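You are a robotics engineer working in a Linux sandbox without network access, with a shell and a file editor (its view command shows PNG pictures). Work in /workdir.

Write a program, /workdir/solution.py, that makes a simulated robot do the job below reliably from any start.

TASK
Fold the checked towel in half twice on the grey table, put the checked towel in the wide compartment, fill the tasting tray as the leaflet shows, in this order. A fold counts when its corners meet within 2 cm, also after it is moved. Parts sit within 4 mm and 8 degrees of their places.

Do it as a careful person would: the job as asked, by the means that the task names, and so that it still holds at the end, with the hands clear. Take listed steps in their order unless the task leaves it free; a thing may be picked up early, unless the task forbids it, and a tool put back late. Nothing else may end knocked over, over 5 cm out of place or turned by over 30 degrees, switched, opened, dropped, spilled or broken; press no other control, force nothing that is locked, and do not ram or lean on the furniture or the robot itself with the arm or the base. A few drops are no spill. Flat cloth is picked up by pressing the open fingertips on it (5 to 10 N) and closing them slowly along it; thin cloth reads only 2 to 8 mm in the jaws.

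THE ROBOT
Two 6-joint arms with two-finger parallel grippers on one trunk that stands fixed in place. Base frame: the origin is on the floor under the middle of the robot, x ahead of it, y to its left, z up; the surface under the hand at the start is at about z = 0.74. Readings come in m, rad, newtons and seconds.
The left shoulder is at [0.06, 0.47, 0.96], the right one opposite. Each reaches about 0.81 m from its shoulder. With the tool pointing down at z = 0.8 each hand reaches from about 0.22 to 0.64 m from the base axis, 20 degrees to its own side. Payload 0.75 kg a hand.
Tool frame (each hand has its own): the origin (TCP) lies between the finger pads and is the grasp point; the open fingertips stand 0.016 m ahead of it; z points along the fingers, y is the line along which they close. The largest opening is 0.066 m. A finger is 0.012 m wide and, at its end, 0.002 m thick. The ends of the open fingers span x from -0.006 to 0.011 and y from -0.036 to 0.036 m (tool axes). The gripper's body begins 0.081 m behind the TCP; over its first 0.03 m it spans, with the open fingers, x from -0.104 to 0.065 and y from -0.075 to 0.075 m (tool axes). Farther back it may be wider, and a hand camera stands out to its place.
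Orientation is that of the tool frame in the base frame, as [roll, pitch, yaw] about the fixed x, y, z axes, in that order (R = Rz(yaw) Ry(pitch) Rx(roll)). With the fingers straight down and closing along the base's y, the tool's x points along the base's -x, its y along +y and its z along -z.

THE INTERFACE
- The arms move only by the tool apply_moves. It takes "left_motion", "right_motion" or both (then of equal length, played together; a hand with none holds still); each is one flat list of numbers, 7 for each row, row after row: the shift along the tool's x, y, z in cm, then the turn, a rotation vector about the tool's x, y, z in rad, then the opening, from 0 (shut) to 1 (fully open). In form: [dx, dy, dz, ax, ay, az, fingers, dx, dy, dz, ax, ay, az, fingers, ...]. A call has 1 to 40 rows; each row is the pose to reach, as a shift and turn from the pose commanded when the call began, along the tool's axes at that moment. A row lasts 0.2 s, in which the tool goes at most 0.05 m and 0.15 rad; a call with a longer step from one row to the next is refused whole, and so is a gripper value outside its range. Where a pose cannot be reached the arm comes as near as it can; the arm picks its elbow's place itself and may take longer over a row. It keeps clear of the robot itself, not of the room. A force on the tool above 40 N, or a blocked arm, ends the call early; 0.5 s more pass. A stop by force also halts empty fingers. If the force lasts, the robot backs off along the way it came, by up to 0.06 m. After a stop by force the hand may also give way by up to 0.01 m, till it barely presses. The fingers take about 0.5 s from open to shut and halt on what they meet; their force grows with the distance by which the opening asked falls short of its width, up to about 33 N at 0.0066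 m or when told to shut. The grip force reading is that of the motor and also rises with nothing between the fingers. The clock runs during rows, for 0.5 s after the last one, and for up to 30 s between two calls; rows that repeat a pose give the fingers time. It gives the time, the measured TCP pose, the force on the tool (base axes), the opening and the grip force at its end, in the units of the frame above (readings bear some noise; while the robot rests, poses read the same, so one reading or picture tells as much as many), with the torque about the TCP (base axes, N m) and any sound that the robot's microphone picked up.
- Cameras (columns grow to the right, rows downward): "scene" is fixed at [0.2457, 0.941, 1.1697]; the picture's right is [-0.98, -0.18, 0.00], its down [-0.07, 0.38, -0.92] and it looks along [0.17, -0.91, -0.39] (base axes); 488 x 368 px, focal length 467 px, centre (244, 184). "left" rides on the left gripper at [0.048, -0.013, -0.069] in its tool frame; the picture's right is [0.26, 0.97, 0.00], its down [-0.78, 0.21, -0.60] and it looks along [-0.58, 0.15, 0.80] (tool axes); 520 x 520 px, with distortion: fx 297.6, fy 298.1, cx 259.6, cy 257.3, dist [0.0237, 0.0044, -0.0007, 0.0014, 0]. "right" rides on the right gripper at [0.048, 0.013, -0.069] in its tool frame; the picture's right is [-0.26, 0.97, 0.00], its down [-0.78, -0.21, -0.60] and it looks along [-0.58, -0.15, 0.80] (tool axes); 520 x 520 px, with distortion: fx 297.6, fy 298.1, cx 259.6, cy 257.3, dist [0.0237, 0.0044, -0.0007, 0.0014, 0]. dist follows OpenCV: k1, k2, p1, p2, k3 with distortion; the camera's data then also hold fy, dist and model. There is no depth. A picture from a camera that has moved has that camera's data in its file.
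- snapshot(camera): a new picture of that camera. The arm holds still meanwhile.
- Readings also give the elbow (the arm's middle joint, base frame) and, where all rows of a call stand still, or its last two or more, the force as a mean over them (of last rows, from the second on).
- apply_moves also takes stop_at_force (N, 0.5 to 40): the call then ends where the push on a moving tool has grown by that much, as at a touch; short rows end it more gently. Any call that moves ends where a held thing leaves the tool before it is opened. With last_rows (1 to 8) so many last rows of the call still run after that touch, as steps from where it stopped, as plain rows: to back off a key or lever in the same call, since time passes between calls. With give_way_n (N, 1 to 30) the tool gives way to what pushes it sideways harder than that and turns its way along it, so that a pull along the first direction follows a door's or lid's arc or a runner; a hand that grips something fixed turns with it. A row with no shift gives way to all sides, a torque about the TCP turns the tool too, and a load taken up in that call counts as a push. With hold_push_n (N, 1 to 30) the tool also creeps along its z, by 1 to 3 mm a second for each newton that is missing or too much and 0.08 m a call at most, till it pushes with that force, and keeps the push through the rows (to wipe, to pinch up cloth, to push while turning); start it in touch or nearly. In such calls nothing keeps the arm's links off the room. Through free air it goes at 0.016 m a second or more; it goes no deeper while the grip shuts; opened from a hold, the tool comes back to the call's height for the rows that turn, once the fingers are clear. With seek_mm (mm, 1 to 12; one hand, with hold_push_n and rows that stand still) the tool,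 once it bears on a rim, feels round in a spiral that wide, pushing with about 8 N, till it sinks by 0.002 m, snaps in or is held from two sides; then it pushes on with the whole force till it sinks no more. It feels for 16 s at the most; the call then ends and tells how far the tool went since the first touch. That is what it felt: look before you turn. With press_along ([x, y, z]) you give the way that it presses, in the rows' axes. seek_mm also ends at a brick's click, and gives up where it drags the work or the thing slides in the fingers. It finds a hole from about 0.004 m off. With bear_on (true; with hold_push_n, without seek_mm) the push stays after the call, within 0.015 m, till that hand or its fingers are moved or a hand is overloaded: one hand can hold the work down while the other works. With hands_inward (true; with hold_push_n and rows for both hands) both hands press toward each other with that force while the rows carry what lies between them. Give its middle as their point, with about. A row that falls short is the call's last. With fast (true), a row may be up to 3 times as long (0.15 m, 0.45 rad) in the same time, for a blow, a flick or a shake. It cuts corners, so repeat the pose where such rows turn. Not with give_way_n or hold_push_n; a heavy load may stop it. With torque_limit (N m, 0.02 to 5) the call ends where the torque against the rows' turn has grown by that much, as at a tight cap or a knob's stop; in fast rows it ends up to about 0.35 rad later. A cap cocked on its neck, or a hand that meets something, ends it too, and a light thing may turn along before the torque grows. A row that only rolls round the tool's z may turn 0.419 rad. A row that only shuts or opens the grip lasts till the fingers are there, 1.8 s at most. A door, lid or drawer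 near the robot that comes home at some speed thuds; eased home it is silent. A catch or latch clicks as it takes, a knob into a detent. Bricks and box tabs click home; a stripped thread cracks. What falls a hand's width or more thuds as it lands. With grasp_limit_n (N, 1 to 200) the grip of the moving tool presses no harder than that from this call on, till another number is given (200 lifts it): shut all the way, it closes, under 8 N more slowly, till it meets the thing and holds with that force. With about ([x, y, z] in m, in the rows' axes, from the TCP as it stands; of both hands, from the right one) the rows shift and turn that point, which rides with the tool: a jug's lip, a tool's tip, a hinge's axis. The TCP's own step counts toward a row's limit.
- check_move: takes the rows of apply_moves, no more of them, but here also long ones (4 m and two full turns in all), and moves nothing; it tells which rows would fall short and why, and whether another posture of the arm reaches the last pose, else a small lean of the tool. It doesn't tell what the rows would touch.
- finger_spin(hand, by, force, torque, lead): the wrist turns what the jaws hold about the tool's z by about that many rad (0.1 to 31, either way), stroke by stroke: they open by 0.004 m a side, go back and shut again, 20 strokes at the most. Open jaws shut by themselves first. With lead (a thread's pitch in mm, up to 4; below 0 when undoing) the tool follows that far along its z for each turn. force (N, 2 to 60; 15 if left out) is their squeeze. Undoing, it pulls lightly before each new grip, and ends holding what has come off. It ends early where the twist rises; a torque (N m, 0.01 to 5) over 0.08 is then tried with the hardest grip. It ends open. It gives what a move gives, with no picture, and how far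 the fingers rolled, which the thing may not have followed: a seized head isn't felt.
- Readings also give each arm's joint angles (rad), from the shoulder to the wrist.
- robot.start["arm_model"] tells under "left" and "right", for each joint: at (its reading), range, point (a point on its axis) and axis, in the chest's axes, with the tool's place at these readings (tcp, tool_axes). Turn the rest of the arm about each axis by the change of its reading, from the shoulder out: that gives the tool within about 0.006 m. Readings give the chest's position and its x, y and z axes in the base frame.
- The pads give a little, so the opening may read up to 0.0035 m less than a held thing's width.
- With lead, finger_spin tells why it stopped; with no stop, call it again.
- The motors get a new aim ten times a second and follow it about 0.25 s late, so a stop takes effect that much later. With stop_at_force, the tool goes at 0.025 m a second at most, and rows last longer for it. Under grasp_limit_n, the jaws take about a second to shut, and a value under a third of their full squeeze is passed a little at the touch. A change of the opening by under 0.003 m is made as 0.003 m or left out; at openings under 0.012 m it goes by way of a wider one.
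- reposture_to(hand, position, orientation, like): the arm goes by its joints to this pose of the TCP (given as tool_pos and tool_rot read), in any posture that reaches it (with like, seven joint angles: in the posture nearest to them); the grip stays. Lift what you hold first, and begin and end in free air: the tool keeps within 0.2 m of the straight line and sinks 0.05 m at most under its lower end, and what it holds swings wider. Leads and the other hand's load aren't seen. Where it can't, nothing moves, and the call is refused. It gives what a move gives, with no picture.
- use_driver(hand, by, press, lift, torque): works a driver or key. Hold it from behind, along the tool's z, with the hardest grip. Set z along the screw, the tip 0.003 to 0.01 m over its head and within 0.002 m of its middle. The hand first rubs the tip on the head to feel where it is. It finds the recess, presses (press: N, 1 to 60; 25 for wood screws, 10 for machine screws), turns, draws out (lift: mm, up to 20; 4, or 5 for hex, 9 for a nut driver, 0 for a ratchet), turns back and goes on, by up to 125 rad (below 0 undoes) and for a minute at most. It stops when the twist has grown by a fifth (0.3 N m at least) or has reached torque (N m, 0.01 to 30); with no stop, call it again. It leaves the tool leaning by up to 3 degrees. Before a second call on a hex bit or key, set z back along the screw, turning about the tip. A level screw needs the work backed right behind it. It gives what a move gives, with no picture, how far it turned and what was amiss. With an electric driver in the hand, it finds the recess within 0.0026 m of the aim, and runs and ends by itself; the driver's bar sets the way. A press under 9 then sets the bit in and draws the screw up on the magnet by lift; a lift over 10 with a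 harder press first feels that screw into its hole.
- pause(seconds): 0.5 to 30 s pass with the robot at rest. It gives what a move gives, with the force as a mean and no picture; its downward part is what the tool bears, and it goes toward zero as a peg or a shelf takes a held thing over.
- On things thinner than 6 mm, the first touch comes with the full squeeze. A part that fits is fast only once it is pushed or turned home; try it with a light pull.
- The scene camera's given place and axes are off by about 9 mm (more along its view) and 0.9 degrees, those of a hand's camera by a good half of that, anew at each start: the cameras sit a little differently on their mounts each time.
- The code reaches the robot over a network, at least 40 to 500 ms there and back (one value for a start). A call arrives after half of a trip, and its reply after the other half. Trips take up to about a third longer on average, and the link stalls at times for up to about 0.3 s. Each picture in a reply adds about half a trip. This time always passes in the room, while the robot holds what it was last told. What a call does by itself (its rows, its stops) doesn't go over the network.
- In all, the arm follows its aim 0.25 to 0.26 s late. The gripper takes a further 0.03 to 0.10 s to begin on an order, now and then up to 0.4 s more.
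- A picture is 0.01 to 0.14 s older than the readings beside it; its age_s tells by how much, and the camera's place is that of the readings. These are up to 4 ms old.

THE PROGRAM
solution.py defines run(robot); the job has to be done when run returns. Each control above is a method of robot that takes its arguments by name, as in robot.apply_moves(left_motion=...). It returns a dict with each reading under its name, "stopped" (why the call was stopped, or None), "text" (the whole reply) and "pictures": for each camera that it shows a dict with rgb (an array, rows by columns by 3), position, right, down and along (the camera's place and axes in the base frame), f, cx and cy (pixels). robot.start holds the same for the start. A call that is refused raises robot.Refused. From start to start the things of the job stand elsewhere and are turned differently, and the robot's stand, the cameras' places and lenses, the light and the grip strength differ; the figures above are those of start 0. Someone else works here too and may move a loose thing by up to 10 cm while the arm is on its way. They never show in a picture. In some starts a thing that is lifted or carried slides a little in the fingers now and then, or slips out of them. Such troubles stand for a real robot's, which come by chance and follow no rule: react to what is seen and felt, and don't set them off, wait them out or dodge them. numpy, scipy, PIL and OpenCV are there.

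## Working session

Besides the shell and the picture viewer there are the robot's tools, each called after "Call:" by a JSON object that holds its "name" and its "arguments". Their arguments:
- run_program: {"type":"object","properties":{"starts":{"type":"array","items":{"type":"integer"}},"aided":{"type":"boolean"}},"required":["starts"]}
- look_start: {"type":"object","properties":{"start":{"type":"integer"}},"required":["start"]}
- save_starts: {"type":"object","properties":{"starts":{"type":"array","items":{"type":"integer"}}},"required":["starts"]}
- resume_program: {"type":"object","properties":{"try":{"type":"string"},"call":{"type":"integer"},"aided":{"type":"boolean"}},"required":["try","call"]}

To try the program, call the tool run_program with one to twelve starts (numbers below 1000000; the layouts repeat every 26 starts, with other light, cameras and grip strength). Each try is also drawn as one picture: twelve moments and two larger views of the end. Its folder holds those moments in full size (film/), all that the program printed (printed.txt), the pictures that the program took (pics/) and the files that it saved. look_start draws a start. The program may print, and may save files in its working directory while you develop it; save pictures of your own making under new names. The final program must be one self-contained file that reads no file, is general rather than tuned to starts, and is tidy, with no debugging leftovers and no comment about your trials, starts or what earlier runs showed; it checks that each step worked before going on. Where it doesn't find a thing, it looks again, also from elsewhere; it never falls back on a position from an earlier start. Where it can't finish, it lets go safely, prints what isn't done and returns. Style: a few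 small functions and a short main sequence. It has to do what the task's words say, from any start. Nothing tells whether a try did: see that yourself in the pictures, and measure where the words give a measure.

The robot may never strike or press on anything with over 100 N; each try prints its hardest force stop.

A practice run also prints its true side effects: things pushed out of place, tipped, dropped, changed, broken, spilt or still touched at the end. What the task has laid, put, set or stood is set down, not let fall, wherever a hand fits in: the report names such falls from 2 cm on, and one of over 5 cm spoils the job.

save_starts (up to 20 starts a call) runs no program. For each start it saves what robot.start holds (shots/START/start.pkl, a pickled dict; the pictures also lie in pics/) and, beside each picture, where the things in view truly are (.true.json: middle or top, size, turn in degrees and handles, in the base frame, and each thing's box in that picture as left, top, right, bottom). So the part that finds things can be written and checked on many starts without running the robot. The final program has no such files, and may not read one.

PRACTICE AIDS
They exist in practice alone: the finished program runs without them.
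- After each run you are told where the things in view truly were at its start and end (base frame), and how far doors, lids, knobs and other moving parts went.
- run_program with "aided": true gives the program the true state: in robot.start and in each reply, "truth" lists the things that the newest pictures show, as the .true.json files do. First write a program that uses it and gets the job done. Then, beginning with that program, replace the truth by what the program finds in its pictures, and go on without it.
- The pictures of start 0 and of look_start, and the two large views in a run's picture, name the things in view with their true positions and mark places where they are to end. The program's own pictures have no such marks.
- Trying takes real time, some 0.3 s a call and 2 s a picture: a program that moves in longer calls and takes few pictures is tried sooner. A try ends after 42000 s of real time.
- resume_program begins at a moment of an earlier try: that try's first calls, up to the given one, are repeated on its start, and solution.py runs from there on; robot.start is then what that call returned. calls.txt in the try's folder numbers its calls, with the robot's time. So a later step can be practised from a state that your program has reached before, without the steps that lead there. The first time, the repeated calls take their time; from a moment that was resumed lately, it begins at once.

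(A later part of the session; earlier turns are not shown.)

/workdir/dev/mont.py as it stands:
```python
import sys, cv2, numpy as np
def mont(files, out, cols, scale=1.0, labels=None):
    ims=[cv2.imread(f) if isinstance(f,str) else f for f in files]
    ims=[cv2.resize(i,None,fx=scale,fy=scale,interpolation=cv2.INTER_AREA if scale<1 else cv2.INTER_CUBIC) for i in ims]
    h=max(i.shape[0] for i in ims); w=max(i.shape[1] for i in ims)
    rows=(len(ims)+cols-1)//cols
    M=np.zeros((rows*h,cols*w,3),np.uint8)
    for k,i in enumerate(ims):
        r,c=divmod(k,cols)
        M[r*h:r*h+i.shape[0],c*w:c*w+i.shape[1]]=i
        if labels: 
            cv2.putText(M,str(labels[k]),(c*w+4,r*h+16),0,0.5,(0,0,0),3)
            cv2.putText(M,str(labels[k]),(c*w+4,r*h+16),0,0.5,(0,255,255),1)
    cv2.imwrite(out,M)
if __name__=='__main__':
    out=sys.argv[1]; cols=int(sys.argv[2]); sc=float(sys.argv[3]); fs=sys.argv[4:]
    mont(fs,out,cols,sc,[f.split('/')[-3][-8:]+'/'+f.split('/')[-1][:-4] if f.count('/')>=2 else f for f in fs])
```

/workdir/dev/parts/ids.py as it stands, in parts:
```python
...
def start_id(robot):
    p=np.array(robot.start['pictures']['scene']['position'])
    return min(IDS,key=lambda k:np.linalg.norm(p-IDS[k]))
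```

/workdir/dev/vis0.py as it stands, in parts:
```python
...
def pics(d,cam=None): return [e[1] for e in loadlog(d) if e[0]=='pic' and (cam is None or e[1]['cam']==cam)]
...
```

Call:
{"name": "run_program", "arguments": {"starts": [0,7,8,24,26,33], "aided": true}}

```text
start 0: the program ran to its end; ended at 28 s after 19 calls; force stops 0; side effects: none; picture: runs/005_start0/film.png
truly, at the start (base frame, m): checked towel middle [0.386, 0.019, 0.741], its own corners [[0.231, -0.188, 0.741], [0.532, -0.186, 0.741], [0.535, 0.216, 0.741], [0.233, 0.214, 0.742]], 100% lying open; grey table top [0.585, -0.05, 0.74], turned -90.0 degrees; wide compartment top [0.41, -0.396, 0.748], turned -90.0 degrees; honey pot middle [0.7, 0.238, 0.77], turned 88.0 degrees; honey dipper middle [0.509, 0.302, 0.803], turned -83.0 degrees; pot lid middle [0.434, 0.385, 0.753], turned 16.0 degrees; pale honey jar middle [0.325, 0.314, 0.765], turned 99.0 degrees; amber honey jar middle [0.415, 0.292, 0.765], turned 18.0 degrees; dark honey jar middle [0.494, 0.485, 0.765], turned 90.0 degrees; tasting tray middle [0.41, -0.355, 0.755], turned -90.0 degrees; dipper stand middle [0.509, 0.302, 0.755], turned -83.0 degrees
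truly, at the end (base frame, m): checked towel middle [0.39, -0.006, 0.741], its own corners [[0.226, -0.205, 0.741], [0.528, -0.206, 0.741], [0.545, 0.181, 0.741], [0.249, 0.198, 0.742]], 100% lying open; grey table top [0.585, -0.05, 0.74], turned -90.0 degrees; wide compartment top [0.41, -0.396, 0.748], turned -90.0 degrees; honey pot middle [0.7, 0.238, 0.77], turned 88.0 degrees; honey dipper middle [0.509, 0.302, 0.803], turned -83.0 degrees; pot lid middle [0.434, 0.385, 0.753], turned 16.0 degrees; pale honey jar middle [0.325, 0.314, 0.765], turned 99.0 degrees; amber honey jar middle [0.415, 0.292, 0.765], turned 18.0 degrees; dark honey jar middle [0.494, 0.485, 0.765], turned 90.0 degrees; tasting tray middle [0.41, -0.355, 0.755], turned -90.0 degrees; dipper stand middle [0.509, 0.302, 0.755], turned -83.0 degrees
_force: [-2.7, 2.7, 11.1]
left_mean force: [-3.13, 2.43, 9.04]
left_moment: [-0.01, 0.08, 0.01]
left_grip_width: 0.0
left_gripper_force: 26.1
left_joint angles: [0.578, 0.937, 0.0, 1.096, 0.005, 1.108, 0.576]
left_elbow: [0.292, 0.319, 1.09]
right_tool_pos: [0.5111, -0.1345, 0.7581]
right_tool_rot: [3.135, 0.0, -3.131]
right_contact_force: [4.0, 4.2, 9.2]
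right_mean force: [-2.24, -0.96, 9.23]
right_moment: [-0.18, 0.08, 0.04]
right_grip_width: 0.0
right_gripper_force: 24.5
right_joint angles: [0.637, 0.998, 0.0, 0.965, 0.005, 1.175, 0.625]
right_elbow: [0.2889, -0.301, 1.073]
left joints allow a turn about the tool's z of: [3.491, -2.443]
right joints allow a turn about the tool's z of: [2.443, -3.665]
chest position: [-0.0002, -0.0001, 0.9601]
chest axes: [[1.0, 0.0, 0.0004], [0.0, 1.0, 0.0], [-0.0004, 0.0, 1.0]]
pinched t 13.4 [([0.517, 0.1713, 0.7564], 0.0, 26.1, [-3.1, 2.4, 9.0]), ([0.5111, -0.1345, 0.7581], 0.0, 24.5, [-2.2, -1.0, 9.2])]
     [[0.228, -0.202, 0.741], [0.529, -0.206, 0.741], [0.539, 0.185, 0.741], [0.249, 0.199, 0.742]] 0.748 1.0
lifted t 15.2 [([0.5071, 0.1737, 0.7799], 0.0, 25.6, [5.6, -4.2, -4.5]), ([0.5074, -0.1472, 0.7819], 0.0, 24.1, [10.5, 7.7, -5.3])]
     [[0.226, -0.205, 0.741], [0.528, -0.206, 0.741], [0.545, 0.181, 0.741], [0.249, 0.198, 0.742]] 0.752 1.0
mid t 17.6 [([0.3814, 0.1713, 0.8412], 0.0, 25.6, [7.2, -6.2, -2.6]), ([0.3801, -0.15, 0.8422], 0.0, 24.3, [8.0, 7.9, -2.6])]
     [[0.226, -0.205, 0.741], [0.528, -0.206, 0.741], [0.545, 0.181, 0.741], [0.249, 0.198, 0.742]] 0.752 1.0
end t 21.2 [([0.2521, 0.169, 0.768], 0.0, 25.3, [1.1, -1.3, 3.1]), ([0.2533, -0.1498, 0.7687], 0.0, 24.4, [1.2, 1.0, 2.8])]
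     [[0.226, -0.205, 0.741], [0.528, -0.206, 0.741], [0.545, 0.181, 0.741], [0.249, 0.198, 0.742]] 0.752 1.0
open t 24.5 [([0.2503, 0.1689, 0.7669], 0.066, 0.0, [0.7, -1.2, 2.2]), ([0.2525, -0.1506, 0.7676], 0.066, 0.1, [0.7, 0.4, 2.0])]
     [[0.226, -0.205, 0.741], [0.528, -0.206, 0.741], [0.545, 0.181, 0.741], [0.249, 0.198, 0.742]] 0.752 1.0
up t 26.4 [([0.2475, 0.1743, 0.8376], 0.066, 0.1, [0.8, 0.4, -4.5]), ([0.2493, -0.155, 0.8373], 0.066, 0.1, [0.3, -0.2, -4.5])]
     [[0.226, -0.205, 0.741], [0.528, -0.206, 0.741], [0.545, 0.181, 0.741], [0.249, 0.198, 0.742]] 0.752 1.0
look t 27.6 [([0.2645, 0.1219, 0.9457], 0.066, 0.1, [-4.4, 6.9, -1.4]), ([0.2691, -0.1092, 0.9485], 0.066, 0.1, [-4.8, -7.4, -1.5])]
     [[0.226, -0.205, 0.741], [0.528, -0.206, 0.741], [0.545, 0.181, 0.741], [0.249, 0.198, 0.742]] 0.752 1.0

start 7: the program ran to its end; ended at 39 s after 19 calls; force stops 0; side effects: none; picture: runs/005_start7/film.png
truly, at the start (base frame, m): checked towel middle [0.385, 0.02, 0.741], its own corners [[0.222, -0.181, 0.741], [0.523, -0.191, 0.741], [0.541, 0.211, 0.741], [0.24, 0.221, 0.742]], 100% lying open; grey table top [0.585, -0.05, 0.74], turned -90.0 degrees; wide compartment top [0.41, -0.396, 0.748], turned -90.0 degrees; honey pot middle [0.682, 0.295, 0.77], turned -131.0 degrees; honey dipper middle [0.577, 0.281, 0.803], turned -73.0 degrees; pot lid middle [0.525, 0.463, 0.753], turned 140.0 degrees; pale honey jar middle [0.265, 0.456, 0.765], turned -29.0 degrees; amber honey jar middle [0.281, 0.349, 0.765], turned -156.0 degrees; dark honey jar middle [0.52, 0.371, 0.765], turned 172.0 degrees; tasting tray middle [0.41, -0.355, 0.755], turned -90.0 degrees; tray leaflet middle [0.746, -0.07, 0.873], turned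 -106.0 degrees; folded teal t-shirt middle [0.44, 1.047, 0.771], turned -89.0 degrees; folded teal t-shirt middle [0.432, 1.05, 0.75], turned -91.0 degrees
truly, at the end (base frame, m): checked towel middle [0.321, -0.019, 0.744], its own corners [[0.175, -0.185, 0.718], [0.222, -0.193, 0.742], [0.522, 0.06, 0.741], [0.276, 0.203, 0.742]], 66% lying open; grey table top [0.585, -0.05, 0.74], turned -90.0 degrees; wide compartment top [0.41, -0.396, 0.748], turned -90.0 degrees; honey pot middle [0.682, 0.295, 0.77], turned -131.0 degrees; honey dipper middle [0.577, 0.281, 0.803], turned -73.0 degrees; pot lid middle [0.525, 0.463, 0.753], turned 140.0 degrees; pale honey jar middle [0.265, 0.456, 0.765], turned -29.0 degrees; amber honey jar middle [0.281, 0.349, 0.765], turned -156.0 degrees; dark honey jar middle [0.52, 0.371, 0.765], turned 172.0 degrees; tasting tray middle [0.41, -0.355, 0.755], turned -90.0 degrees; dipper stand middle [0.577, 0.281, 0.755], turned -73.0 degrees
5]
left_mean force: [-3.66, 1.37, 9.62]
left_moment: [-0.12, -0.03, 0.05]
left_grip_width: 0.0012
left_gripper_force: 0.1
left_joint angles: [0.555, 0.935, 0.0, 1.094, 0.016, 1.115, 0.545]
left_elbow: [0.2949, 0.324, 1.09]
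right_tool_pos: [0.5093, -0.1596, 0.758]
right_tool_rot: [3.131, 0.003, -3.134]
right_contact_force: [-4.4, -2.5, 9.3]
right_mean force: [-4.07, -2.27, 9.21]
right_moment: [0.02, -0.1, 0.03]
right_grip_width: 0.0114
right_gripper_force: 14.5
right_joint angles: [0.602, 0.927, 0.0, 1.108, 0.009, 1.096, 0.59]
right_elbow: [0.2871, -0.3139, 1.0918]
left joints allow a turn about the tool's z of: [3.491, -2.443]
right joints allow a turn about the tool's z of: [2.443, -3.665]
chest position: [-0.0004, 0.0, 0.9599]
chest axes: [[1.0, 0.0, 0.0004], [0.0, 1.0, 0.0], [-0.0004, 0.0, 1.0]]
pinched t 23.2 [([0.5222, 0.1803, 0.7581], 0.0012, 0.1, [-3.7, 1.4, 9.6]), ([0.5093, -0.1596, 0.758], 0.0114, 14.5, [-4.1, -2.3, 9.2])]
     [[0.231, -0.185, 0.741], [0.518, -0.186, 0.741], [0.542, 0.213, 0.741], [0.244, 0.218, 0.742]] 0.751 1.0
lifted t 25.8 [([0.519, 0.1951, 0.7767], 0.0, 16.6, [3.0, -1.3, -5.0]), ([0.5025, -0.1713, 0.7813], 0.0021, 21.2, [10.5, 7.1, -4.8])]
     [[0.225, -0.194, 0.741], [0.489, -0.189, 0.744], [0.55, 0.188, 0.741], [0.251, 0.209, 0.742]] 0.78 1.0
mid t 28.5 [([0.3916, 0.1986, 0.843], 0.0, 16.2, [6.7, -5.6, -2.4]), ([0.371, -0.1676, 0.8422], 0.0021, 21.4, [6.7, 6.5, -2.0])]
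     [[0.184, -0.184, 0.737], [0.355, -0.184, 0.803], [0.56, 0.124, 0.741], [0.272, 0.209, 0.742]] 0.839 0.85
end t 32.4 [([0.2578, 0.2015, 0.7718], 0.0, 16.7, [0.8, -0.3, 2.9]), ([0.238, -0.1607, 0.7697], 0.0021, 21.0, [0.9, 1.4, 3.1])]
     [[0.171, -0.185, 0.725], [0.222, -0.183, 0.744], [0.522, 0.061, 0.741], [0.276, 0.203, 0.742]] 0.768 0.66
open t 35.2 [([0.2558, 0.2017, 0.7709], 0.0324, 0.0, [0.6, -0.8, 2.1]), ([0.2371, -0.1616, 0.7687], 0.0333, 0.1, [0.0, -0.4, 2.3])]
     [[0.175, -0.185, 0.718], [0.222, -0.192, 0.743], [0.522, 0.06, 0.741], [0.276, 0.203, 0.742]] 0.768 0.66
up t 37.1 [([0.2535, 0.206, 0.8415], 0.0324, 0.1, [0.2, -0.2, -5.6]), ([0.2352, -0.1664, 0.8385], 0.0333, 0.1, [-0.4, 0.8, -4.5])]
     [[0.175, -0.185, 0.718], [0.222, -0.193, 0.742], [0.522, 0.06, 0.741], [0.276, 0.203, 0.742]] 0.768 0.66
look t 38.4 [([0.2715, 0.1463, 0.95], 0.066, 0.1, [-4.1, 4.9, -0.8]), ([0.2696, -0.1174, 0.9464], 0.066, 0.0, [-4.4, -6.7, -0.4])]
     [[0.175, -0.185, 0.718], [0.222, -0.193, 0.742], [0.522, 0.06, 0.741], [0.276, 0.203, 0.742]] 0.768 0.66

start 8: the program ran to its end; ended at 29 s after 19 calls; force stops 0; side effects: none; picture: runs/005_start8/film.png
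truly, at the start (base frame, m): checked towel middle [0.38, 0.028, 0.741], its own corners [[0.225, -0.179, 0.741], [0.526, -0.177, 0.741], [0.529, 0.225, 0.741], [0.227, 0.223, 0.742]], 100% lying open; grey table top [0.585, -0.05, 0.74], turned -90.0 degrees; wide compartment top [0.41, -0.396, 0.748], turned -90.0 degrees; honey pot middle [0.63, 0.374, 0.77], turned 82.0 degrees; honey dipper middle [0.668, 0.259, 0.803], turned -72.0 degrees; pot lid middle [0.385, 0.382, 0.753], turned -141.0 degrees; pale honey jar middle [0.503, 0.323, 0.765], turned 35.0 degrees; amber honey jar middle [0.291, 0.337, 0.765], turned -97.0 degrees; dark honey jar middle [0.299, 0.424, 0.765], turned 160.0 degrees; tasting tray middle [0.41, -0.355, 0.755], turned -90.0 degrees; folded teal t-shirt middle [0.44, 1.047, 0.771], turned -89.0 degrees; folded teal t-shirt middle [0.432, 1.05, 0.75], turned -91.0 degrees
truly, at the end (base frame, m): checked towel middle [0.343, 0.065, 0.744], its own corners [[0.291, -0.175, 0.741], [0.54, -0.004, 0.741], [0.23, 0.233, 0.754], [0.232, 0.221, 0.741]], 65% lying open; grey table top [0.585, -0.05, 0.74], turned -90.0 degrees; wide compartment top [0.41, -0.396, 0.748], turned -90.0 degrees; honey pot middle [0.63, 0.374, 0.77], turned 82.0 degrees; honey dipper middle [0.668, 0.259, 0.803], turned -72.0 degrees; pot lid middle [0.385, 0.382, 0.753], turned -141.0 degrees; pale honey jar middle [0.503, 0.323, 0.765], turned 35.0 degrees; amber honey jar middle [0.291, 0.337, 0.765], turned -97.0 degrees; dark honey jar middle [0.299, 0.424, 0.765], turned 160.0 degrees; tasting tray middle [0.41, -0.355, 0.755], turned -90.0 degrees
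7]
left_mean force: [-2.85, 1.5, 9.47]
left_moment: [0.01, -0.07, -0.01]
left_grip_width: 0.0024
left_gripper_force: 32.9
left_joint angles: [0.524, 0.892, 0.0, 1.183, 0.01, 1.073, -1.054]
left_elbow: [0.295, 0.335, 1.1017]
right_tool_pos: [0.5192, -0.1538, 0.7575]
right_tool_rot: [-3.133, 0.005, -1.563]
right_contact_force: [2.7, 1.7, 10.5]
right_mean force: [-1.58, -0.85, 9.28]
right_moment: [-0.18, 0.22, -0.04]
right_grip_width: 0.0
right_gripper_force: 25.7
right_joint angles: [0.602, 0.974, 0.0, 1.016, 0.0, 1.141, -0.976]
right_elbow: [0.2917, -0.31, 1.0788]
left joints allow a turn about the tool's z of: [1.92, -4.014]
right joints allow a turn about the tool's z of: [4.014, -2.094]
chest position: [-0.0001, 0.0001, 0.9599]
chest axes: [[1.0, 0.0, 0.0004], [0.0, 1.0, 0.0], [-0.0004, 0.0, 1.0]]
pinched t 14.0 [([0.5199, 0.2025, 0.7577], 0.0024, 32.9, [-2.8, 1.5, 9.5]), ([0.5192, -0.1538, 0.7575], 0.0, 25.7, [-1.6, -0.8, 9.3])]
     [[0.248, -0.181, 0.741], [0.548, -0.172, 0.741], [0.52, 0.219, 0.741], [0.249, 0.222, 0.742]] 0.755 1.0
lifted t 15.7 [([0.5142, 0.2095, 0.7806], 0.0022, 32.8, [7.2, -4.3, -5.7]), ([0.511, -0.1603, 0.7809], 0.0, 25.9, [12.0, 7.9, -3.7])]
     [[0.25, -0.18, 0.741], [0.552, -0.166, 0.741], [0.514, 0.226, 0.764], [0.244, 0.223, 0.742]] 0.778 0.99
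mid t 17.8 [([0.379, 0.2075, 0.8444], 0.0022, 33.4, [7.1, -6.5, -2.0]), ([0.3726, -0.1634, 0.8407], 0.0, 25.7, [6.8, 6.9, -3.0])]
     [[0.271, -0.179, 0.741], [0.562, -0.096, 0.741], [0.379, 0.224, 0.828], [0.243, 0.223, 0.742]] 0.841 0.79
end t 21.3 [([0.2374, 0.2045, 0.7719], 0.0022, 32.7, [1.5, -1.6, 3.6]), ([0.2331, -0.1629, 0.7677], 0.0, 25.6, [0.9, 0.8, 3.0])]
     [[0.29, -0.175, 0.741], [0.54, -0.005, 0.748], [0.237, 0.22, 0.755], [0.232, 0.221, 0.741]] 0.785 0.62
open t 24.1 [([0.2373, 0.2046, 0.7719], 0.0394, 0.0, [-0.5, 0.6, -0.4]), ([0.2324, -0.1628, 0.767], 0.0402, 0.0, [0.3, 0.6, 3.0])]
     [[0.291, -0.175, 0.741], [0.54, -0.004, 0.741], [0.235, 0.229, 0.753], [0.232, 0.221, 0.741]] 0.785 0.65
up t 25.9 [([0.2318, 0.2098, 0.841], 0.0394, 0.0, [-0.4, 1.0, -6.5]), ([0.2296, -0.1669, 0.8365], 0.0402, 0.1, [0.7, 0.7, -5.4])]
     [[0.291, -0.175, 0.741], [0.54, -0.004, 0.741], [0.23, 0.233, 0.754], [0.232, 0.221, 0.741]] 0.785 0.65
look t 28.8 [([0.2712, 0.1465, 0.9506], 0.0659, 0.0, [-4.7, 6.5, -1.7]), ([0.2662, -0.1161, 0.9459], 0.0656, 0.1, [-4.6, -6.6, -1.9])]
     [[0.291, -0.175, 0.741], [0.54, -0.004, 0.741], [0.23, 0.233, 0.754], [0.232, 0.221, 0.741]] 0.785 0.65

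start 24: the program ran to its end; ended at 31 s after 19 calls; force stops 0; side effects: none; picture: runs/005_start24/film.png
truly, at the start (base frame, m): checked towel middle [0.396, 0.024, 0.741], its own corners [[0.238, -0.181, 0.741], [0.539, -0.183, 0.741], [0.548, 0.219, 0.741], [0.246, 0.222, 0.742]], 100% lying open; grey table top [0.585, -0.05, 0.74], turned -90.0 degrees; wide compartment top [0.41, -0.396, 0.748], turned -90.0 degrees; honey pot middle [0.68, 0.361, 0.77], turned -61.0 degrees; honey dipper middle [0.702, 0.2, 0.803], turned -73.0 degrees; pot lid middle [0.307, 0.46, 0.753], turned -124.0 degrees; pale honey jar middle [0.297, 0.354, 0.765], turned -21.0 degrees; amber honey jar middle [0.386, 0.298, 0.765], turned 126.0 degrees; dark honey jar middle [0.513, 0.387, 0.765], turned 8.0 degrees; tasting tray middle [0.41, -0.355, 0.755], turned -90.0 degrees; dipper stand middle [0.702, 0.2, 0.755], turned -73.0 degrees
truly, at the end (base frame, m): checked towel middle [0.371, 0.066, 0.745], its own corners [[0.314, -0.176, 0.741], [0.574, -0.026, 0.741], [0.333, 0.227, 0.765], [0.25, 0.218, 0.742]], 69% lying open; grey table top [0.585, -0.05, 0.74], turned -90.0 degrees; wide compartment top [0.41, -0.396, 0.748], turned -90.0 degrees; honey pot middle [0.68, 0.361, 0.77], turned -61.0 degrees; honey dipper middle [0.702, 0.2, 0.803], turned -73.0 degrees; pot lid middle [0.307, 0.46, 0.753], turned -124.0 degrees; pale honey jar middle [0.297, 0.354, 0.765], turned -21.0 degrees; amber honey jar middle [0.386, 0.298, 0.765], turned 126.0 degrees; dark honey jar middle [0.513, 0.387, 0.765], turned 8.0 degrees; tasting tray middle [0.41, -0.355, 0.755], turned -90.0 degrees
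 0.01
left_gripper_force: 2.0
left_joint angles: [0.541, 0.878, 0.0, 1.213, 0.0, 1.047, -1.035]
left_elbow: [0.29, 0.3309, 1.1059]
right_tool_pos: [0.5033, -0.1583, 0.7584]
right_tool_rot: [-3.14, 0.005, -1.562]
right_contact_force: [7.9, 6.3, 3.0]
right_mean force: [-2.61, -1.64, 9.14]
right_moment: [-0.13, 0.24, -0.03]
right_grip_width: 0.0062
right_gripper_force: 0.0
right_joint angles: [0.611, 0.918, 0.0, 1.127, 0.003, 1.093, -0.97]
right_elbow: [0.285, -0.3129, 1.095]
left joints allow a turn about the tool's z of: [1.92, -4.014]
right joints allow a turn about the tool's z of: [4.014, -2.094]
chest position: [0.0, -0.0, 0.9601]
chest axes: [[1.0, 0.0, 0.0002], [0.0, 1.0, 0.0], [-0.0002, 0.0, 1.0]]
stopped in row 20 (left hand): the held thing left the tool; the commanded pose is now the measured one
pinched t 13.4 [([0.5141, 0.1968, 0.757], 0.01, 2.0, [-1.7, 0.7, 9.2]), ([0.5033, -0.1583, 0.7584], 0.0062, 0.0, [-2.6, -1.6, 9.1])]
     [[0.256, -0.18, 0.741], [0.555, -0.176, 0.741], [0.532, 0.223, 0.741], [0.262, 0.223, 0.742]] 0.75 1.0
lifted t 15.5 [([0.5109, 0.1988, 0.7947], 0.0016, 26.2, [10.7, -6.0, -3.2]), ([0.5007, -0.164, 0.7931], 0.0, 14.6, [6.1, 3.6, -4.1])]
     [[0.266, -0.183, 0.741], [0.564, -0.165, 0.741], [0.523, 0.224, 0.773], [0.258, 0.22, 0.742]] 0.786 1.0
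mid t 18.2 [([0.3968, 0.202, 0.852], 0.0016, 26.6, [8.1, -6.0, -1.4]), ([0.3884, -0.1644, 0.8519], 0.0, 14.8, [8.0, 6.7, -2.8])]
     [[0.291, -0.181, 0.741], [0.579, -0.096, 0.741], [0.408, 0.227, 0.83], [0.258, 0.22, 0.742]] 0.843 0.82
end t 22.1 [([0.2851, 0.2015, 0.7763], 0.0016, 26.8, [1.6, -1.1, 2.9]), ([0.2766, -0.1618, 0.7774], 0.0, 15.0, [0.7, 0.8, 3.3])]
     [[0.314, -0.176, 0.741], [0.574, -0.025, 0.742], [0.295, 0.223, 0.768], [0.25, 0.218, 0.742]] 0.784 0.67
open t 24.9 [([0.2839, 0.2024, 0.7753], 0.0392, 0.0, [0.1, 0.1, 2.2]), ([0.2754, -0.1639, 0.7761], 0.04, 0.0, [0.1, -0.5, 2.1])]
     [[0.314, -0.176, 0.741], [0.574, -0.025, 0.741], [0.319, 0.221, 0.76], [0.25, 0.218, 0.742]] 0.784 0.68
up t 26.9 [([0.2794, 0.2075, 0.8469], 0.0392, 0.0, [-0.2, 0.0, -4.6]), ([0.2716, -0.1678, 0.8462], 0.04, 0.0, [0.6, -0.2, -5.3])]
     [[0.314, -0.176, 0.741], [0.574, -0.026, 0.741], [0.333, 0.227, 0.765], [0.25, 0.218, 0.742]] 0.785 0.69
look t 30.0 [([0.2687, 0.1457, 0.9549], 0.0643, 0.1, [-4.9, 6.2, -1.1]), ([0.2676, -0.1173, 0.9565], 0.064, 0.1, [-5.1, -6.0, -1.3])]
     [[0.314, -0.176, 0.741], [0.574, -0.026, 0.741], [0.333, 0.227, 0.765], [0.25, 0.218, 0.742]] 0.785 0.69

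start 26: the program ran to its end; ended at 40 s after 19 calls; force stops 0; side effects: none; picture: runs/005_start26/film.png
truly, at the start (base frame, m): checked towel middle [0.386, 0.019, 0.741], its own corners [[0.231, -0.188, 0.741], [0.532, -0.186, 0.741], [0.535, 0.216, 0.741], [0.233, 0.214, 0.742]], 100% lying open; grey table top [0.585, -0.05, 0.74], turned -90.0 degrees; wide compartment top [0.41, -0.396, 0.748], turned -90.0 degrees; honey pot middle [0.7, 0.238, 0.77], turned 88.0 degrees; honey dipper middle [0.509, 0.302, 0.803], turned -83.0 degrees; pot lid middle [0.434, 0.385, 0.753], turned 16.0 degrees; pale honey jar middle [0.325, 0.314, 0.765], turned 99.0 degrees; amber honey jar middle [0.415, 0.292, 0.765], turned 18.0 degrees; dark honey jar middle [0.494, 0.485, 0.765], turned 90.0 degrees; dipper stand middle [0.509, 0.302, 0.755], turned -83.0 degrees; tasting tray middle [0.41, -0.355, 0.755], turned -90.0 degrees
truly, at the end (base frame, m): checked towel middle [0.334, -0.022, 0.744], its own corners [[0.235, -0.209, 0.741], [0.266, -0.206, 0.743], [0.515, 0.077, 0.741], [0.256, 0.191, 0.742]], 62% lying open; grey table top [0.585, -0.05, 0.74], turned -90.0 degrees; wide compartment top [0.41, -0.396, 0.748], turned -90.0 degrees; honey pot middle [0.7, 0.238, 0.77], turned 88.0 degrees; honey dipper middle [0.509, 0.302, 0.803], turned -83.0 degrees; pot lid middle [0.434, 0.385, 0.753], turned 16.0 degrees; pale honey jar middle [0.325, 0.314, 0.765], turned 99.0 degrees; amber honey jar middle [0.415, 0.292, 0.765], turned 18.0 degrees; dark honey jar middle [0.494, 0.485, 0.765], turned 90.0 degrees; tasting tray middle [0.41, -0.355, 0.755], turned -90.0 degrees; dipper stand middle [0.509, 0.302, 0.755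], turned -83.0 degrees
ean force: [-0.72, 1.89, 9.26]
left_moment: [0.0, 0.19, 0.03]
left_grip_width: 0.0
left_gripper_force: 25.6
left_joint angles: [0.539, 0.885, 0.0, 1.201, -0.003, 1.052, -0.241]
left_elbow: [0.292, 0.3311, 1.1041]
right_tool_pos: [0.5086, -0.1582, 0.7579]
right_tool_rot: [3.138, 0.007, -2.346]
right_contact_force: [-4.2, -2.5, 9.7]
right_mean force: [-4.01, -1.87, 9.31]
right_moment: [0.02, -0.11, 0.06]
right_grip_width: 0.0023
right_gripper_force: 15.2
right_joint angles: [0.606, 0.932, 0.0, 1.098, 0.005, 1.105, -0.194]
right_elbow: [0.2871, -0.3132, 1.0909]
left joints allow a turn about the tool's z of: [2.793, -3.316]
right joints allow a turn about the tool's z of: [3.142, -2.793]
chest position: [-0.0003, 0.0, 0.9599]
chest axes: [[1.0, 0.0, 0.0004], [0.0, 1.0, 0.0], [-0.0004, 0.0, 1.0]]
pinched t 18.5 [([0.5167, 0.1975, 0.7563], 0.0, 25.6, [-0.7, 1.9, 9.3]), ([0.5086, -0.1582, 0.7579], 0.0023, 15.2, [-4.0, -1.9, 9.3])]
     [[0.246, -0.203, 0.741], [0.524, -0.178, 0.741], [0.524, 0.202, 0.741], [0.237, 0.198, 0.742]] 0.753 1.0
lifted t 20.6 [([0.504, 0.1931, 0.7826], 0.0, 25.4, [7.4, -4.1, -5.2]), ([0.5052, -0.1688, 0.783], 0.0023, 15.6, [9.6, 7.1, -5.2])]
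     [[0.242, -0.208, 0.741], [0.515, -0.183, 0.748], [0.538, 0.191, 0.741], [0.242, 0.193, 0.742]] 0.778 1.0
mid t 23.4 [([0.3776, 0.1916, 0.8436], 0.0, 26.2, [7.1, -5.8, -2.6]), ([0.3811, -0.1716, 0.8406], 0.0023, 15.4, [8.1, 6.5, -2.7])]
     [[0.238, -0.209, 0.741], [0.394, -0.188, 0.806], [0.543, 0.133, 0.741], [0.255, 0.193, 0.742]] 0.832 0.8
end t 27.3 [([0.2518, 0.1891, 0.7691], 0.0, 25.4, [1.0, -1.1, 3.0]), ([0.2548, -0.1708, 0.7691], 0.0023, 15.4, [1.3, 1.4, 3.0])]
     [[0.236, -0.21, 0.741], [0.274, -0.192, 0.744], [0.516, 0.078, 0.741], [0.256, 0.191, 0.742]] 0.768 0.63
open t 35.1 [([0.2497, 0.189, 0.7681], 0.0399, 0.1, [0.3, -0.6, 2.2]), ([0.2541, -0.1711, 0.767], 0.0395, 0.1, [-0.1, -0.5, 2.0])]
     [[0.235, -0.209, 0.741], [0.273, -0.199, 0.743], [0.515, 0.077, 0.741], [0.256, 0.191, 0.742]] 0.768 0.62
up t 37.1 [([0.2472, 0.1946, 0.8393], 0.0399, 0.0, [0.0, 0.1, -5.5]), ([0.2506, -0.1783, 0.8389], 0.0395, 0.1, [-0.2, 0.6, -5.6])]
     [[0.235, -0.209, 0.741], [0.266, -0.206, 0.743], [0.515, 0.077, 0.741], [0.256, 0.191, 0.742]] 0.767 0.62
look t 39.1 [([0.2622, 0.1344, 0.9467], 0.0659, 0.1, [-3.9, 5.2, -0.8]), ([0.2686, -0.1242, 0.949], 0.0655, 0.1, [-4.9, -6.5, -1.5])]
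     [[0.235, -0.209, 0.741], [0.266, -0.206, 0.743], [0.515, 0.077, 0.741], [0.256, 0.191, 0.742]] 0.767 0.62

start 33: the program ran to its end; ended at 33 s after 19 calls; force stops 0; side effects: none; picture: runs/005_start33/film.png
truly, at the start (base frame, m): checked towel middle [0.385, 0.02, 0.741], its own corners [[0.222, -0.181, 0.741], [0.523, -0.191, 0.741], [0.541, 0.212, 0.741], [0.24, 0.221, 0.742]], 100% lying open; grey table top [0.585, -0.05, 0.74], turned -90.0 degrees; wide compartment top [0.41, -0.396, 0.748], turned -90.0 degrees; honey pot middle [0.682, 0.295, 0.77], turned -131.0 degrees; honey dipper middle [0.577, 0.282, 0.803], turned -73.0 degrees; pot lid middle [0.525, 0.464, 0.753], turned 140.0 degrees; pale honey jar middle [0.265, 0.456, 0.765], turned -29.0 degrees; amber honey jar middle [0.281, 0.349, 0.765], turned -156.0 degrees; dark honey jar middle [0.52, 0.371, 0.765], turned 172.0 degrees; tasting tray middle [0.41, -0.355, 0.755], turned -90.0 degrees; folded teal t-shirt middle [0.44, 1.047, 0.771], turned -89.0 degrees; folded teal t-shirt middle [0.431, 1.05, 0.75], turned -91.0 degrees
truly, at the end (base frame, m): checked towel middle [0.386, 0.02, 0.741], its own corners [[0.223, -0.181, 0.741], [0.525, -0.187, 0.741], [0.541, 0.211, 0.741], [0.243, 0.221, 0.742]], 100% lying open; grey table top [0.585, -0.05, 0.74], turned -90.0 degrees; wide compartment top [0.41, -0.396, 0.748], turned -90.0 degrees; honey pot middle [0.682, 0.295, 0.77], turned -131.0 degrees; honey dipper middle [0.577, 0.282, 0.803], turned -73.0 degrees; pot lid middle [0.525, 0.464, 0.753], turned 140.0 degrees; pale honey jar middle [0.265, 0.456, 0.765], turned -29.0 degrees; amber honey jar middle [0.281, 0.349,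 0.765], turned -156.0 degrees; dark honey jar middle [0.52, 0.371, 0.765], turned 172.0 degrees; tasting tray middle [0.41, -0.355, 0.755], turned -90.0 degrees; dipper stand middle [0.577, 0.282, 0.755], turned -73.0 degrees
ft_grip_width: 0.0065
left_gripper_force: 0.0
left_joint angles: [0.534, 0.89, 0.0, 1.185, 0.023, 1.066, 0.513]
left_elbow: [0.2932, 0.332, 1.1031]
right_tool_pos: [0.5004, -0.173, 0.7585]
right_tool_rot: [3.133, 0.005, -3.128]
right_contact_force: [-3.5, -4.6, 0.9]
right_mean force: [-1.56, 1.02, 8.18]
right_moment: [0.14, -0.11, -0.04]
right_grip_width: 0.0071
right_gripper_force: 0.1
right_joint angles: [0.592, 0.876, 0.0, 1.211, 0.007, 1.047, 0.572]
right_elbow: [0.283, -0.3202, 1.106]
left joints allow a turn about the tool's z of: [3.491, -2.443]
right joints allow a turn about the tool's z of: [2.443, -3.491]
chest position: [0.0, -0.0, 0.96]
chest axes: [[1.0, 0.0, 0.0001], [0.0, 1.0, 0.0], [-0.0001, 0.0, 1.0]]
stopped in row 20 (left hand): the held thing left the tool; the commanded pose is now the measured one
pinched t 13.2 [([0.5172, 0.1946, 0.7582], 0.0065, 0.0, [-3.4, 1.2, 9.0]), ([0.5004, -0.173, 0.7585], 0.0071, 0.1, [-1.6, 1.0, 8.2])]
     [[0.222, -0.181, 0.741], [0.524, -0.19, 0.741], [0.541, 0.212, 0.741], [0.243, 0.221, 0.742]] 0.742 1.0
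lifted t 15.7 [([0.517, 0.2062, 0.7919], 0.0, 15.0, [4.3, -2.3, -5.4]), ([0.4996, -0.183, 0.7933], 0.0, 12.1, [7.1, 5.3, -4.2])]
     [[0.223, -0.181, 0.741], [0.525, -0.187, 0.741], [0.541, 0.211, 0.741], [0.243, 0.221, 0.742]] 0.742 1.0
mid t 19.2 [([0.3917, 0.2116, 0.8526], 0.0, 14.8, [7.0, -5.5, -2.8]), ([0.3726, -0.1808, 0.85], 0.0, 12.5, [6.9, 6.1, -2.4])]
     [[0.223, -0.181, 0.741], [0.525, -0.187, 0.741], [0.541, 0.211, 0.741], [0.243, 0.221, 0.742]] 0.742 1.0
end t 23.5 [([0.2646, 0.2136, 0.7778], 0.0, 14.7, [0.6, -1.1, 3.1]), ([0.2471, -0.1754, 0.775], 0.0, 12.1, [0.9, 0.6, 3.4])]
     [[0.223, -0.181, 0.741], [0.525, -0.187, 0.741], [0.541, 0.211, 0.741], [0.243, 0.221, 0.742]] 0.742 1.0
open t 27.2 [([0.2643, 0.214, 0.7771], 0.04, 0.0, [0.1, -0.0, 3.0]), ([0.2445, -0.1753, 0.7735], 0.04, 0.0, [0.3, 0.3, 2.0])]
     [[0.223, -0.181, 0.741], [0.525, -0.187, 0.741], [0.541, 0.211, 0.741], [0.243, 0.221, 0.742]] 0.742 1.0
up t 29.3 [([0.2602, 0.2204, 0.8477], 0.04, 0.0, [0.0, -0.4, -5.4]), ([0.2413, -0.1819, 0.8432], 0.04, 0.1, [0.3, 0.6, -6.1])]
     [[0.223, -0.181, 0.741], [0.525, -0.187, 0.741], [0.541, 0.211, 0.741], [0.243, 0.221, 0.742]] 0.742 1.0
look t 30.9 [([0.2718, 0.1588, 0.958], 0.066, 0.0, [-4.2, 4.4, -1.0]), ([0.267, -0.1289, 0.9539], 0.066, 0.0, [-3.7, -6.0, -0.9])]
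     [[0.223, -0.181, 0.741], [0.525, -0.187, 0.741], [0.541, 0.211, 0.741], [0.243, 0.221, 0.742]] 0.742 1.0
```

```bash
cd /workdir; for s in 0 7 8 24 26 33; do echo == $s; grep -A1 -E "^(above|pinched|lifted|end|open|up|STOP)" runs/005_start$s/printed.txt | grep -v "^--" | grep -v "^mid"| cut -c1-220; done; sed -n 3,28p runs/005_start0/printed.txt | grep -vE "joint|elbow|chest"
```

```text
== 0
above t 6.0 [([0.5138, 0.1702, 0.7654], 0.066, 0.0, [1.3, -1.2, 2.5]), ([0.5111, -0.1396, 0.7654], 0.066, 0.0, [1.1, 1.5, 1.9])]
     [[0.231, -0.188, 0.741], [0.532, -0.186, 0.741], [0.535, 0.216, 0.741], [0.233, 0.214, 0.742]] 0.742 1.0
pinched t 13.4 [([0.517, 0.1713, 0.7564], 0.0, 26.1, [-3.1, 2.4, 9.0]), ([0.5111, -0.1345, 0.7581], 0.0, 24.5, [-2.2, -1.0, 9.2])]
     [[0.228, -0.202, 0.741], [0.529, -0.206, 0.741], [0.539, 0.185, 0.741], [0.249, 0.199, 0.742]] 0.748 1.0
lifted t 15.2 [([0.5071, 0.1737, 0.7799], 0.0, 25.6, [5.6, -4.2, -4.5]), ([0.5074, -0.1472, 0.7819], 0.0, 24.1, [10.5, 7.7, -5.3])]
     [[0.226, -0.205, 0.741], [0.528, -0.206, 0.741], [0.545, 0.181, 0.741], [0.249, 0.198, 0.742]] 0.752 1.0
end t 21.2 [([0.2521, 0.169, 0.768], 0.0, 25.3, [1.1, -1.3, 3.1]), ([0.2533, -0.1498, 0.7687], 0.0, 24.4, [1.2, 1.0, 2.8])]
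     [[0.226, -0.205, 0.741], [0.528, -0.206, 0.741], [0.545, 0.181, 0.741], [0.249, 0.198, 0.742]] 0.752 1.0
open t 24.5 [([0.2503, 0.1689, 0.7669], 0.066, 0.0, [0.7, -1.2, 2.2]), ([0.2525, -0.1506, 0.7676], 0.066, 0.1, [0.7, 0.4, 2.0])]
     [[0.226, -0.205, 0.741], [0.528, -0.206, 0.741], [0.545, 0.181, 0.741], [0.249, 0.198, 0.742]] 0.752 1.0
up t 26.4 [([0.2475, 0.1743, 0.8376], 0.066, 0.1, [0.8, 0.4, -4.5]), ([0.2493, -0.155, 0.8373], 0.066, 0.1, [0.3, -0.2, -4.5])]
     [[0.226, -0.205, 0.741], [0.528, -0.206, 0.741], [0.545, 0.181, 0.741], [0.249, 0.198, 0.742]] 0.752 1.0
== 7
above t 6.7 [([0.5212, 0.1861, 0.7656], 0.033, 0.0, [-2.3, 1.0, 2.5]), ([0.5078, -0.1637, 0.7672], 0.0321, 0.1, [0.7, 0.9, 3.2])]
     [[0.222, -0.181, 0.741], [0.523, -0.191, 0.741], [0.541, 0.211, 0.741], [0.24, 0.221, 0.742]] 0.742 1.0
pinched t 23.2 [([0.5222, 0.1803, 0.7581], 0.0012, 0.1, [-3.7, 1.4, 9.6]), ([0.5093, -0.1596, 0.758], 0.0114, 14.5, [-4.1, -2.3, 9.2])]
     [[0.231, -0.185, 0.741], [0.518, -0.186, 0.741], [0.542, 0.213, 0.741], [0.244, 0.218, 0.742]] 0.751 1.0
lifted t 25.8 [([0.519, 0.1951, 0.7767], 0.0, 16.6, [3.0, -1.3, -5.0]), ([0.5025, -0.1713, 0.7813], 0.0021, 21.2, [10.5, 7.1, -4.8])]
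     [[0.225, -0.194, 0.741], [0.489, -0.189, 0.744], [0.55, 0.188, 0.741], [0.251, 0.209, 0.742]] 0.78 1.0
end t 32.4 [([0.2578, 0.2015, 0.7718], 0.0, 16.7, [0.8, -0.3, 2.9]), ([0.238, -0.1607, 0.7697], 0.0021, 21.0, [0.9, 1.4, 3.1])]
     [[0.171, -0.185, 0.725], [0.222, -0.183, 0.744], [0.522, 0.061, 0.741], [0.276, 0.203, 0.742]] 0.768 0.66
open t 35.2 [([0.2558, 0.2017, 0.7709], 0.0324, 0.0, [0.6, -0.8, 2.1]), ([0.2371, -0.1616, 0.7687], 0.0333, 0.1, [0.0, -0.4, 2.3])]
     [[0.175, -0.185, 0.718], [0.222, -0.192, 0.743], [0.522, 0.06, 0.741], [0.276, 0.203, 0.742]] 0.768 0.66
up t 37.1 [([0.2535, 0.206, 0.8415], 0.0324, 0.1, [0.2, -0.2, -5.6]), ([0.2352, -0.1664, 0.8385], 0.0333, 0.1, [-0.4, 0.8, -4.5])]
     [[0.175, -0.185, 0.718], [0.222, -0.193, 0.742], [0.522, 0.06, 0.741], [0.276, 0.203, 0.742]] 0.768 0.66
== 8
above t 6.0 [([0.5195, 0.2055, 0.7671], 0.04, 0.0, [0.4, 0.0, 2.7]), ([0.5171, -0.1566, 0.7659], 0.04, 0.0, [1.1, 0.7, 3.4])]
     [[0.225, -0.179, 0.741], [0.526, -0.177, 0.741], [0.529, 0.225, 0.741], [0.227, 0.223, 0.742]] 0.742 1.0
pinched t 14.0 [([0.5199, 0.2025, 0.7577], 0.0024, 32.9, [-2.8, 1.5, 9.5]), ([0.5192, -0.1538, 0.7575], 0.0, 25.7, [-1.6, -0.8, 9.3])]
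     [[0.248, -0.181, 0.741], [0.548, -0.172, 0.741], [0.52, 0.219, 0.741], [0.249, 0.222, 0.742]] 0.755 1.0
lifted t 15.7 [([0.5142, 0.2095, 0.7806], 0.0022, 32.8, [7.2, -4.3, -5.7]), ([0.511, -0.1603, 0.7809], 0.0, 25.9, [12.0, 7.9, -3.7])]
     [[0.25, -0.18, 0.741], [0.552, -0.166, 0.741], [0.514, 0.226, 0.764], [0.244, 0.223, 0.742]] 0.778 0.99
end t 21.3 [([0.2374, 0.2045, 0.7719], 0.0022, 32.7, [1.5, -1.6, 3.6]), ([0.2331, -0.1629, 0.7677], 0.0, 25.6, [0.9, 0.8, 3.0])]
     [[0.29, -0.175, 0.741], [0.54, -0.005, 0.748], [0.237, 0.22, 0.755], [0.232, 0.221, 0.741]] 0.785 0.62
open t 24.1 [([0.2373, 0.2046, 0.7719], 0.0394, 0.0, [-0.5, 0.6, -0.4]), ([0.2324, -0.1628, 0.767], 0.0402, 0.0, [0.3, 0.6, 3.0])]
     [[0.291, -0.175, 0.741], [0.54, -0.004, 0.741], [0.235, 0.229, 0.753], [0.232, 0.221, 0.741]] 0.785 0.65
up t 25.9 [([0.2318, 0.2098, 0.841], 0.0394, 0.0, [-0.4, 1.0, -6.5]), ([0.2296, -0.1669, 0.8365], 0.0402, 0.1, [0.7, 0.7, -5.4])]
     [[0.291, -0.175, 0.741], [0.54, -0.004, 0.741], [0.23, 0.233, 0.754], [0.232, 0.221, 0.741]] 0.785 0.65
== 24
above t 6.2 [([0.5117, 0.1983, 0.7644], 0.04, 0.0, [0.1, -0.5, 2.4]), ([0.5024, -0.1618, 0.7657], 0.04, 0.1, [-1.4, -0.7, 2.8])]
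     [[0.238, -0.181, 0.741], [0.539, -0.183, 0.741], [0.548, 0.219, 0.741], [0.246, 0.222, 0.742]] 0.742 1.0
STOPPED stopped in row 20 (left hand): the held thing left the tool; the commanded pose is now the measured one
time: 13.4
pinched t 13.4 [([0.5141, 0.1968, 0.757], 0.01, 2.0, [-1.7, 0.7, 9.2]), ([0.5033, -0.1583, 0.7584], 0.0062, 0.0, [-2.6, -1.6, 9.1])]
     [[0.256, -0.18, 0.741], [0.555, -0.176, 0.741], [0.532, 0.223, 0.741], [0.262, 0.223, 0.742]] 0.75 1.0
lifted t 15.5 [([0.5109, 0.1988, 0.7947], 0.0016, 26.2, [10.7, -6.0, -3.2]), ([0.5007, -0.164, 0.7931], 0.0, 14.6, [6.1, 3.6, -4.1])]
     [[0.266, -0.183, 0.741], [0.564, -0.165, 0.741], [0.523, 0.224, 0.773], [0.258, 0.22, 0.742]] 0.786 1.0
end t 22.1 [([0.2851, 0.2015, 0.7763], 0.0016, 26.8, [1.6, -1.1, 2.9]), ([0.2766, -0.1618, 0.7774], 0.0, 15.0, [0.7, 0.8, 3.3])]
     [[0.314, -0.176, 0.741], [0.574, -0.025, 0.742], [0.295, 0.223, 0.768], [0.25, 0.218, 0.742]] 0.784 0.67
open t 24.9 [([0.2839, 0.2024, 0.7753], 0.0392, 0.0, [0.1, 0.1, 2.2]), ([0.2754, -0.1639, 0.7761], 0.04, 0.0, [0.1, -0.5, 2.1])]
     [[0.314, -0.176, 0.741], [0.574, -0.025, 0.741], [0.319, 0.221, 0.76], [0.25, 0.218, 0.742]] 0.784 0.68
up t 26.9 [([0.2794, 0.2075, 0.8469], 0.0392, 0.0, [-0.2, 0.0, -4.6]), ([0.2716, -0.1678, 0.8462], 0.04, 0.0, [0.6, -0.2, -5.3])]
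     [[0.314, -0.176, 0.741], [0.574, -0.026, 0.741], [0.333, 0.227, 0.765], [0.25, 0.218, 0.742]] 0.785 0.69
== 26
above t 6.3 [([0.5112, 0.195, 0.764], 0.0401, 0.0, [-1.6, 0.7, 2.9]), ([0.5085, -0.1633, 0.7647], 0.0401, 0.1, [-1.5, -0.9, 2.4])]
     [[0.231, -0.188, 0.741], [0.532, -0.186, 0.741], [0.535, 0.216, 0.741], [0.233, 0.214, 0.742]] 0.742 1.0
pinched t 18.5 [([0.5167, 0.1975, 0.7563], 0.0, 25.6, [-0.7, 1.9, 9.3]), ([0.5086, -0.1582, 0.7579], 0.0023, 15.2, [-4.0, -1.9, 9.3])]
     [[0.246, -0.203, 0.741], [0.524, -0.178, 0.741], [0.524, 0.202, 0.741], [0.237, 0.198, 0.742]] 0.753 1.0
lifted t 20.6 [([0.504, 0.1931, 0.7826], 0.0, 25.4, [7.4, -4.1, -5.2]), ([0.5052, -0.1688, 0.783], 0.0023, 15.6, [9.6, 7.1, -5.2])]
     [[0.242, -0.208, 0.741], [0.515, -0.183, 0.748], [0.538, 0.191, 0.741], [0.242, 0.193, 0.742]] 0.778 1.0
end t 27.3 [([0.2518, 0.1891, 0.7691], 0.0, 25.4, [1.0, -1.1, 3.0]), ([0.2548, -0.1708, 0.7691], 0.0023, 15.4, [1.3, 1.4, 3.0])]
     [[0.236, -0.21, 0.741], [0.274, -0.192, 0.744], [0.516, 0.078, 0.741], [0.256, 0.191, 0.742]] 0.768 0.63
open t 35.1 [([0.2497, 0.189, 0.7681], 0.0399, 0.1, [0.3, -0.6, 2.2]), ([0.2541, -0.1711, 0.767], 0.0395, 0.1, [-0.1, -0.5, 2.0])]
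     [[0.235, -0.209, 0.741], [0.273, -0.199, 0.743], [0.515, 0.077, 0.741], [0.256, 0.191, 0.742]] 0.768 0.62
up t 37.1 [([0.2472, 0.1946, 0.8393], 0.0399, 0.0, [0.0, 0.1, -5.5]), ([0.2506, -0.1783, 0.8389], 0.0395, 0.1, [-0.2, 0.6, -5.6])]
     [[0.235, -0.209, 0.741], [0.266, -0.206, 0.743], [0.515, 0.077, 0.741], [0.256, 0.191, 0.742]] 0.767 0.62
== 33
above t 6.6 [([0.5172, 0.2034, 0.7664], 0.04, 0.1, [1.0, -0.4, 3.2]), ([0.5034, -0.1816, 0.7781], 0.0406, 2.6, [-6.9, -4.7, 20.3])]
     [[0.222, -0.181, 0.741], [0.523, -0.191, 0.741], [0.541, 0.212, 0.741], [0.24, 0.221, 0.742]] 0.742 1.0
STOPPED stopped in row 20 (left hand): the held thing left the tool; the commanded pose is now the measured one
time: 13.2
pinched t 13.2 [([0.5172, 0.1946, 0.7582], 0.0065, 0.0, [-3.4, 1.2, 9.0]), ([0.5004, -0.173, 0.7585], 0.0071, 0.1, [-1.6, 1.0, 8.2])]
     [[0.222, -0.181, 0.741], [0.524, -0.19, 0.741], [0.541, 0.212, 0.741], [0.243, 0.221, 0.742]] 0.742 1.0
lifted t 15.7 [([0.517, 0.2062, 0.7919], 0.0, 15.0, [4.3, -2.3, -5.4]), ([0.4996, -0.183, 0.7933], 0.0, 12.1, [7.1, 5.3, -4.2])]
     [[0.223, -0.181, 0.741], [0.525, -0.187, 0.741], [0.541, 0.211, 0.741], [0.243, 0.221, 0.742]] 0.742 1.0
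end t 23.5 [([0.2646, 0.2136, 0.7778], 0.0, 14.7, [0.6, -1.1, 3.1]), ([0.2471, -0.1754, 0.775], 0.0, 12.1, [0.9, 0.6, 3.4])]
     [[0.223, -0.181, 0.741], [0.525, -0.187, 0.741], [0.541, 0.211, 0.741], [0.243, 0.221, 0.742]] 0.742 1.0
open t 27.2 [([0.2643, 0.214, 0.7771], 0.04, 0.0, [0.1, -0.0, 3.0]), ([0.2445, -0.1753, 0.7735], 0.04, 0.0, [0.3, 0.3, 2.0])]
     [[0.223, -0.181, 0.741], [0.525, -0.187, 0.741], [0.541, 0.211, 0.741], [0.243, 0.221, 0.742]] 0.742 1.0
up t 29.3 [([0.2602, 0.2204, 0.8477], 0.04, 0.0, [0.0, -0.4, -5.4]), ([0.2413, -0.1819, 0.8432], 0.04, 0.1, [0.3, 0.6, -6.1])]
     [[0.223, -0.181, 0.741], [0.525, -0.187, 0.741], [0.541, 0.211, 0.741], [0.243, 0.221, 0.742]] 0.742 1.0
time: 13.4
left_tool_pos: [0.517, 0.1713, 0.7564]
left_tool_rot: [-3.138, -0.002, -3.14]
left_contact_force: [-2.7, 2.7, 11.1]
left_mean force: [-3.13, 2.43, 9.04]
left_moment: [-0.01, 0.08, 0.01]
left_grip_width: 0.0
left_gripper_force: 26.1
right_tool_pos: [0.5111, -0.1345, 0.7581]
right_tool_rot: [3.135, 0.0, -3.131]
right_contact_force: [4.0, 4.2, 9.2]
right_mean force: [-2.24, -0.96, 9.23]
right_moment: [-0.18, 0.08, 0.04]
right_grip_width: 0.0
right_gripper_force: 24.5
pinched t 13.4 [([0.517, 0.1713, 0.7564], 0.0, 26.1, [-3.1, 2.4, 9.0]), ([0.5111, -0.1345, 0.7581], 0.0, 24.5, [-2.2, -1.0, 9.2])]
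     [[0.228, -0.202, 0.741], [0.529, -0.206, 0.741], [0.539, 0.185, 0.741], [0.249, 0.199, 0.742]] 0.748 1.0
lifted t 15.2 [([0.5071, 0.1737, 0.7799], 0.0, 25.6, [5.6, -4.2, -4.5]), ([0.5074, -0.1472, 0.7819], 0.0, 24.1, [10.5, 7.7, -5.3])]
```

```bash
cd /workdir
python3 - <<'E'
import sys; sys.path.insert(0,'dev')
from vis0 import *
from mont import mont
ims=[];lab=[]
for s in [0,7,8,26]:
    P=pics(f'005_start{s}','right')
    for k in (0,1,2,3): ims.append(P[k]['rgb'][:330,:,::-1]); lab.append(f'{s}:{k}')
mont(ims,'dev/m.png',4,0.85,lab)
E
```

```text
(no output)
```

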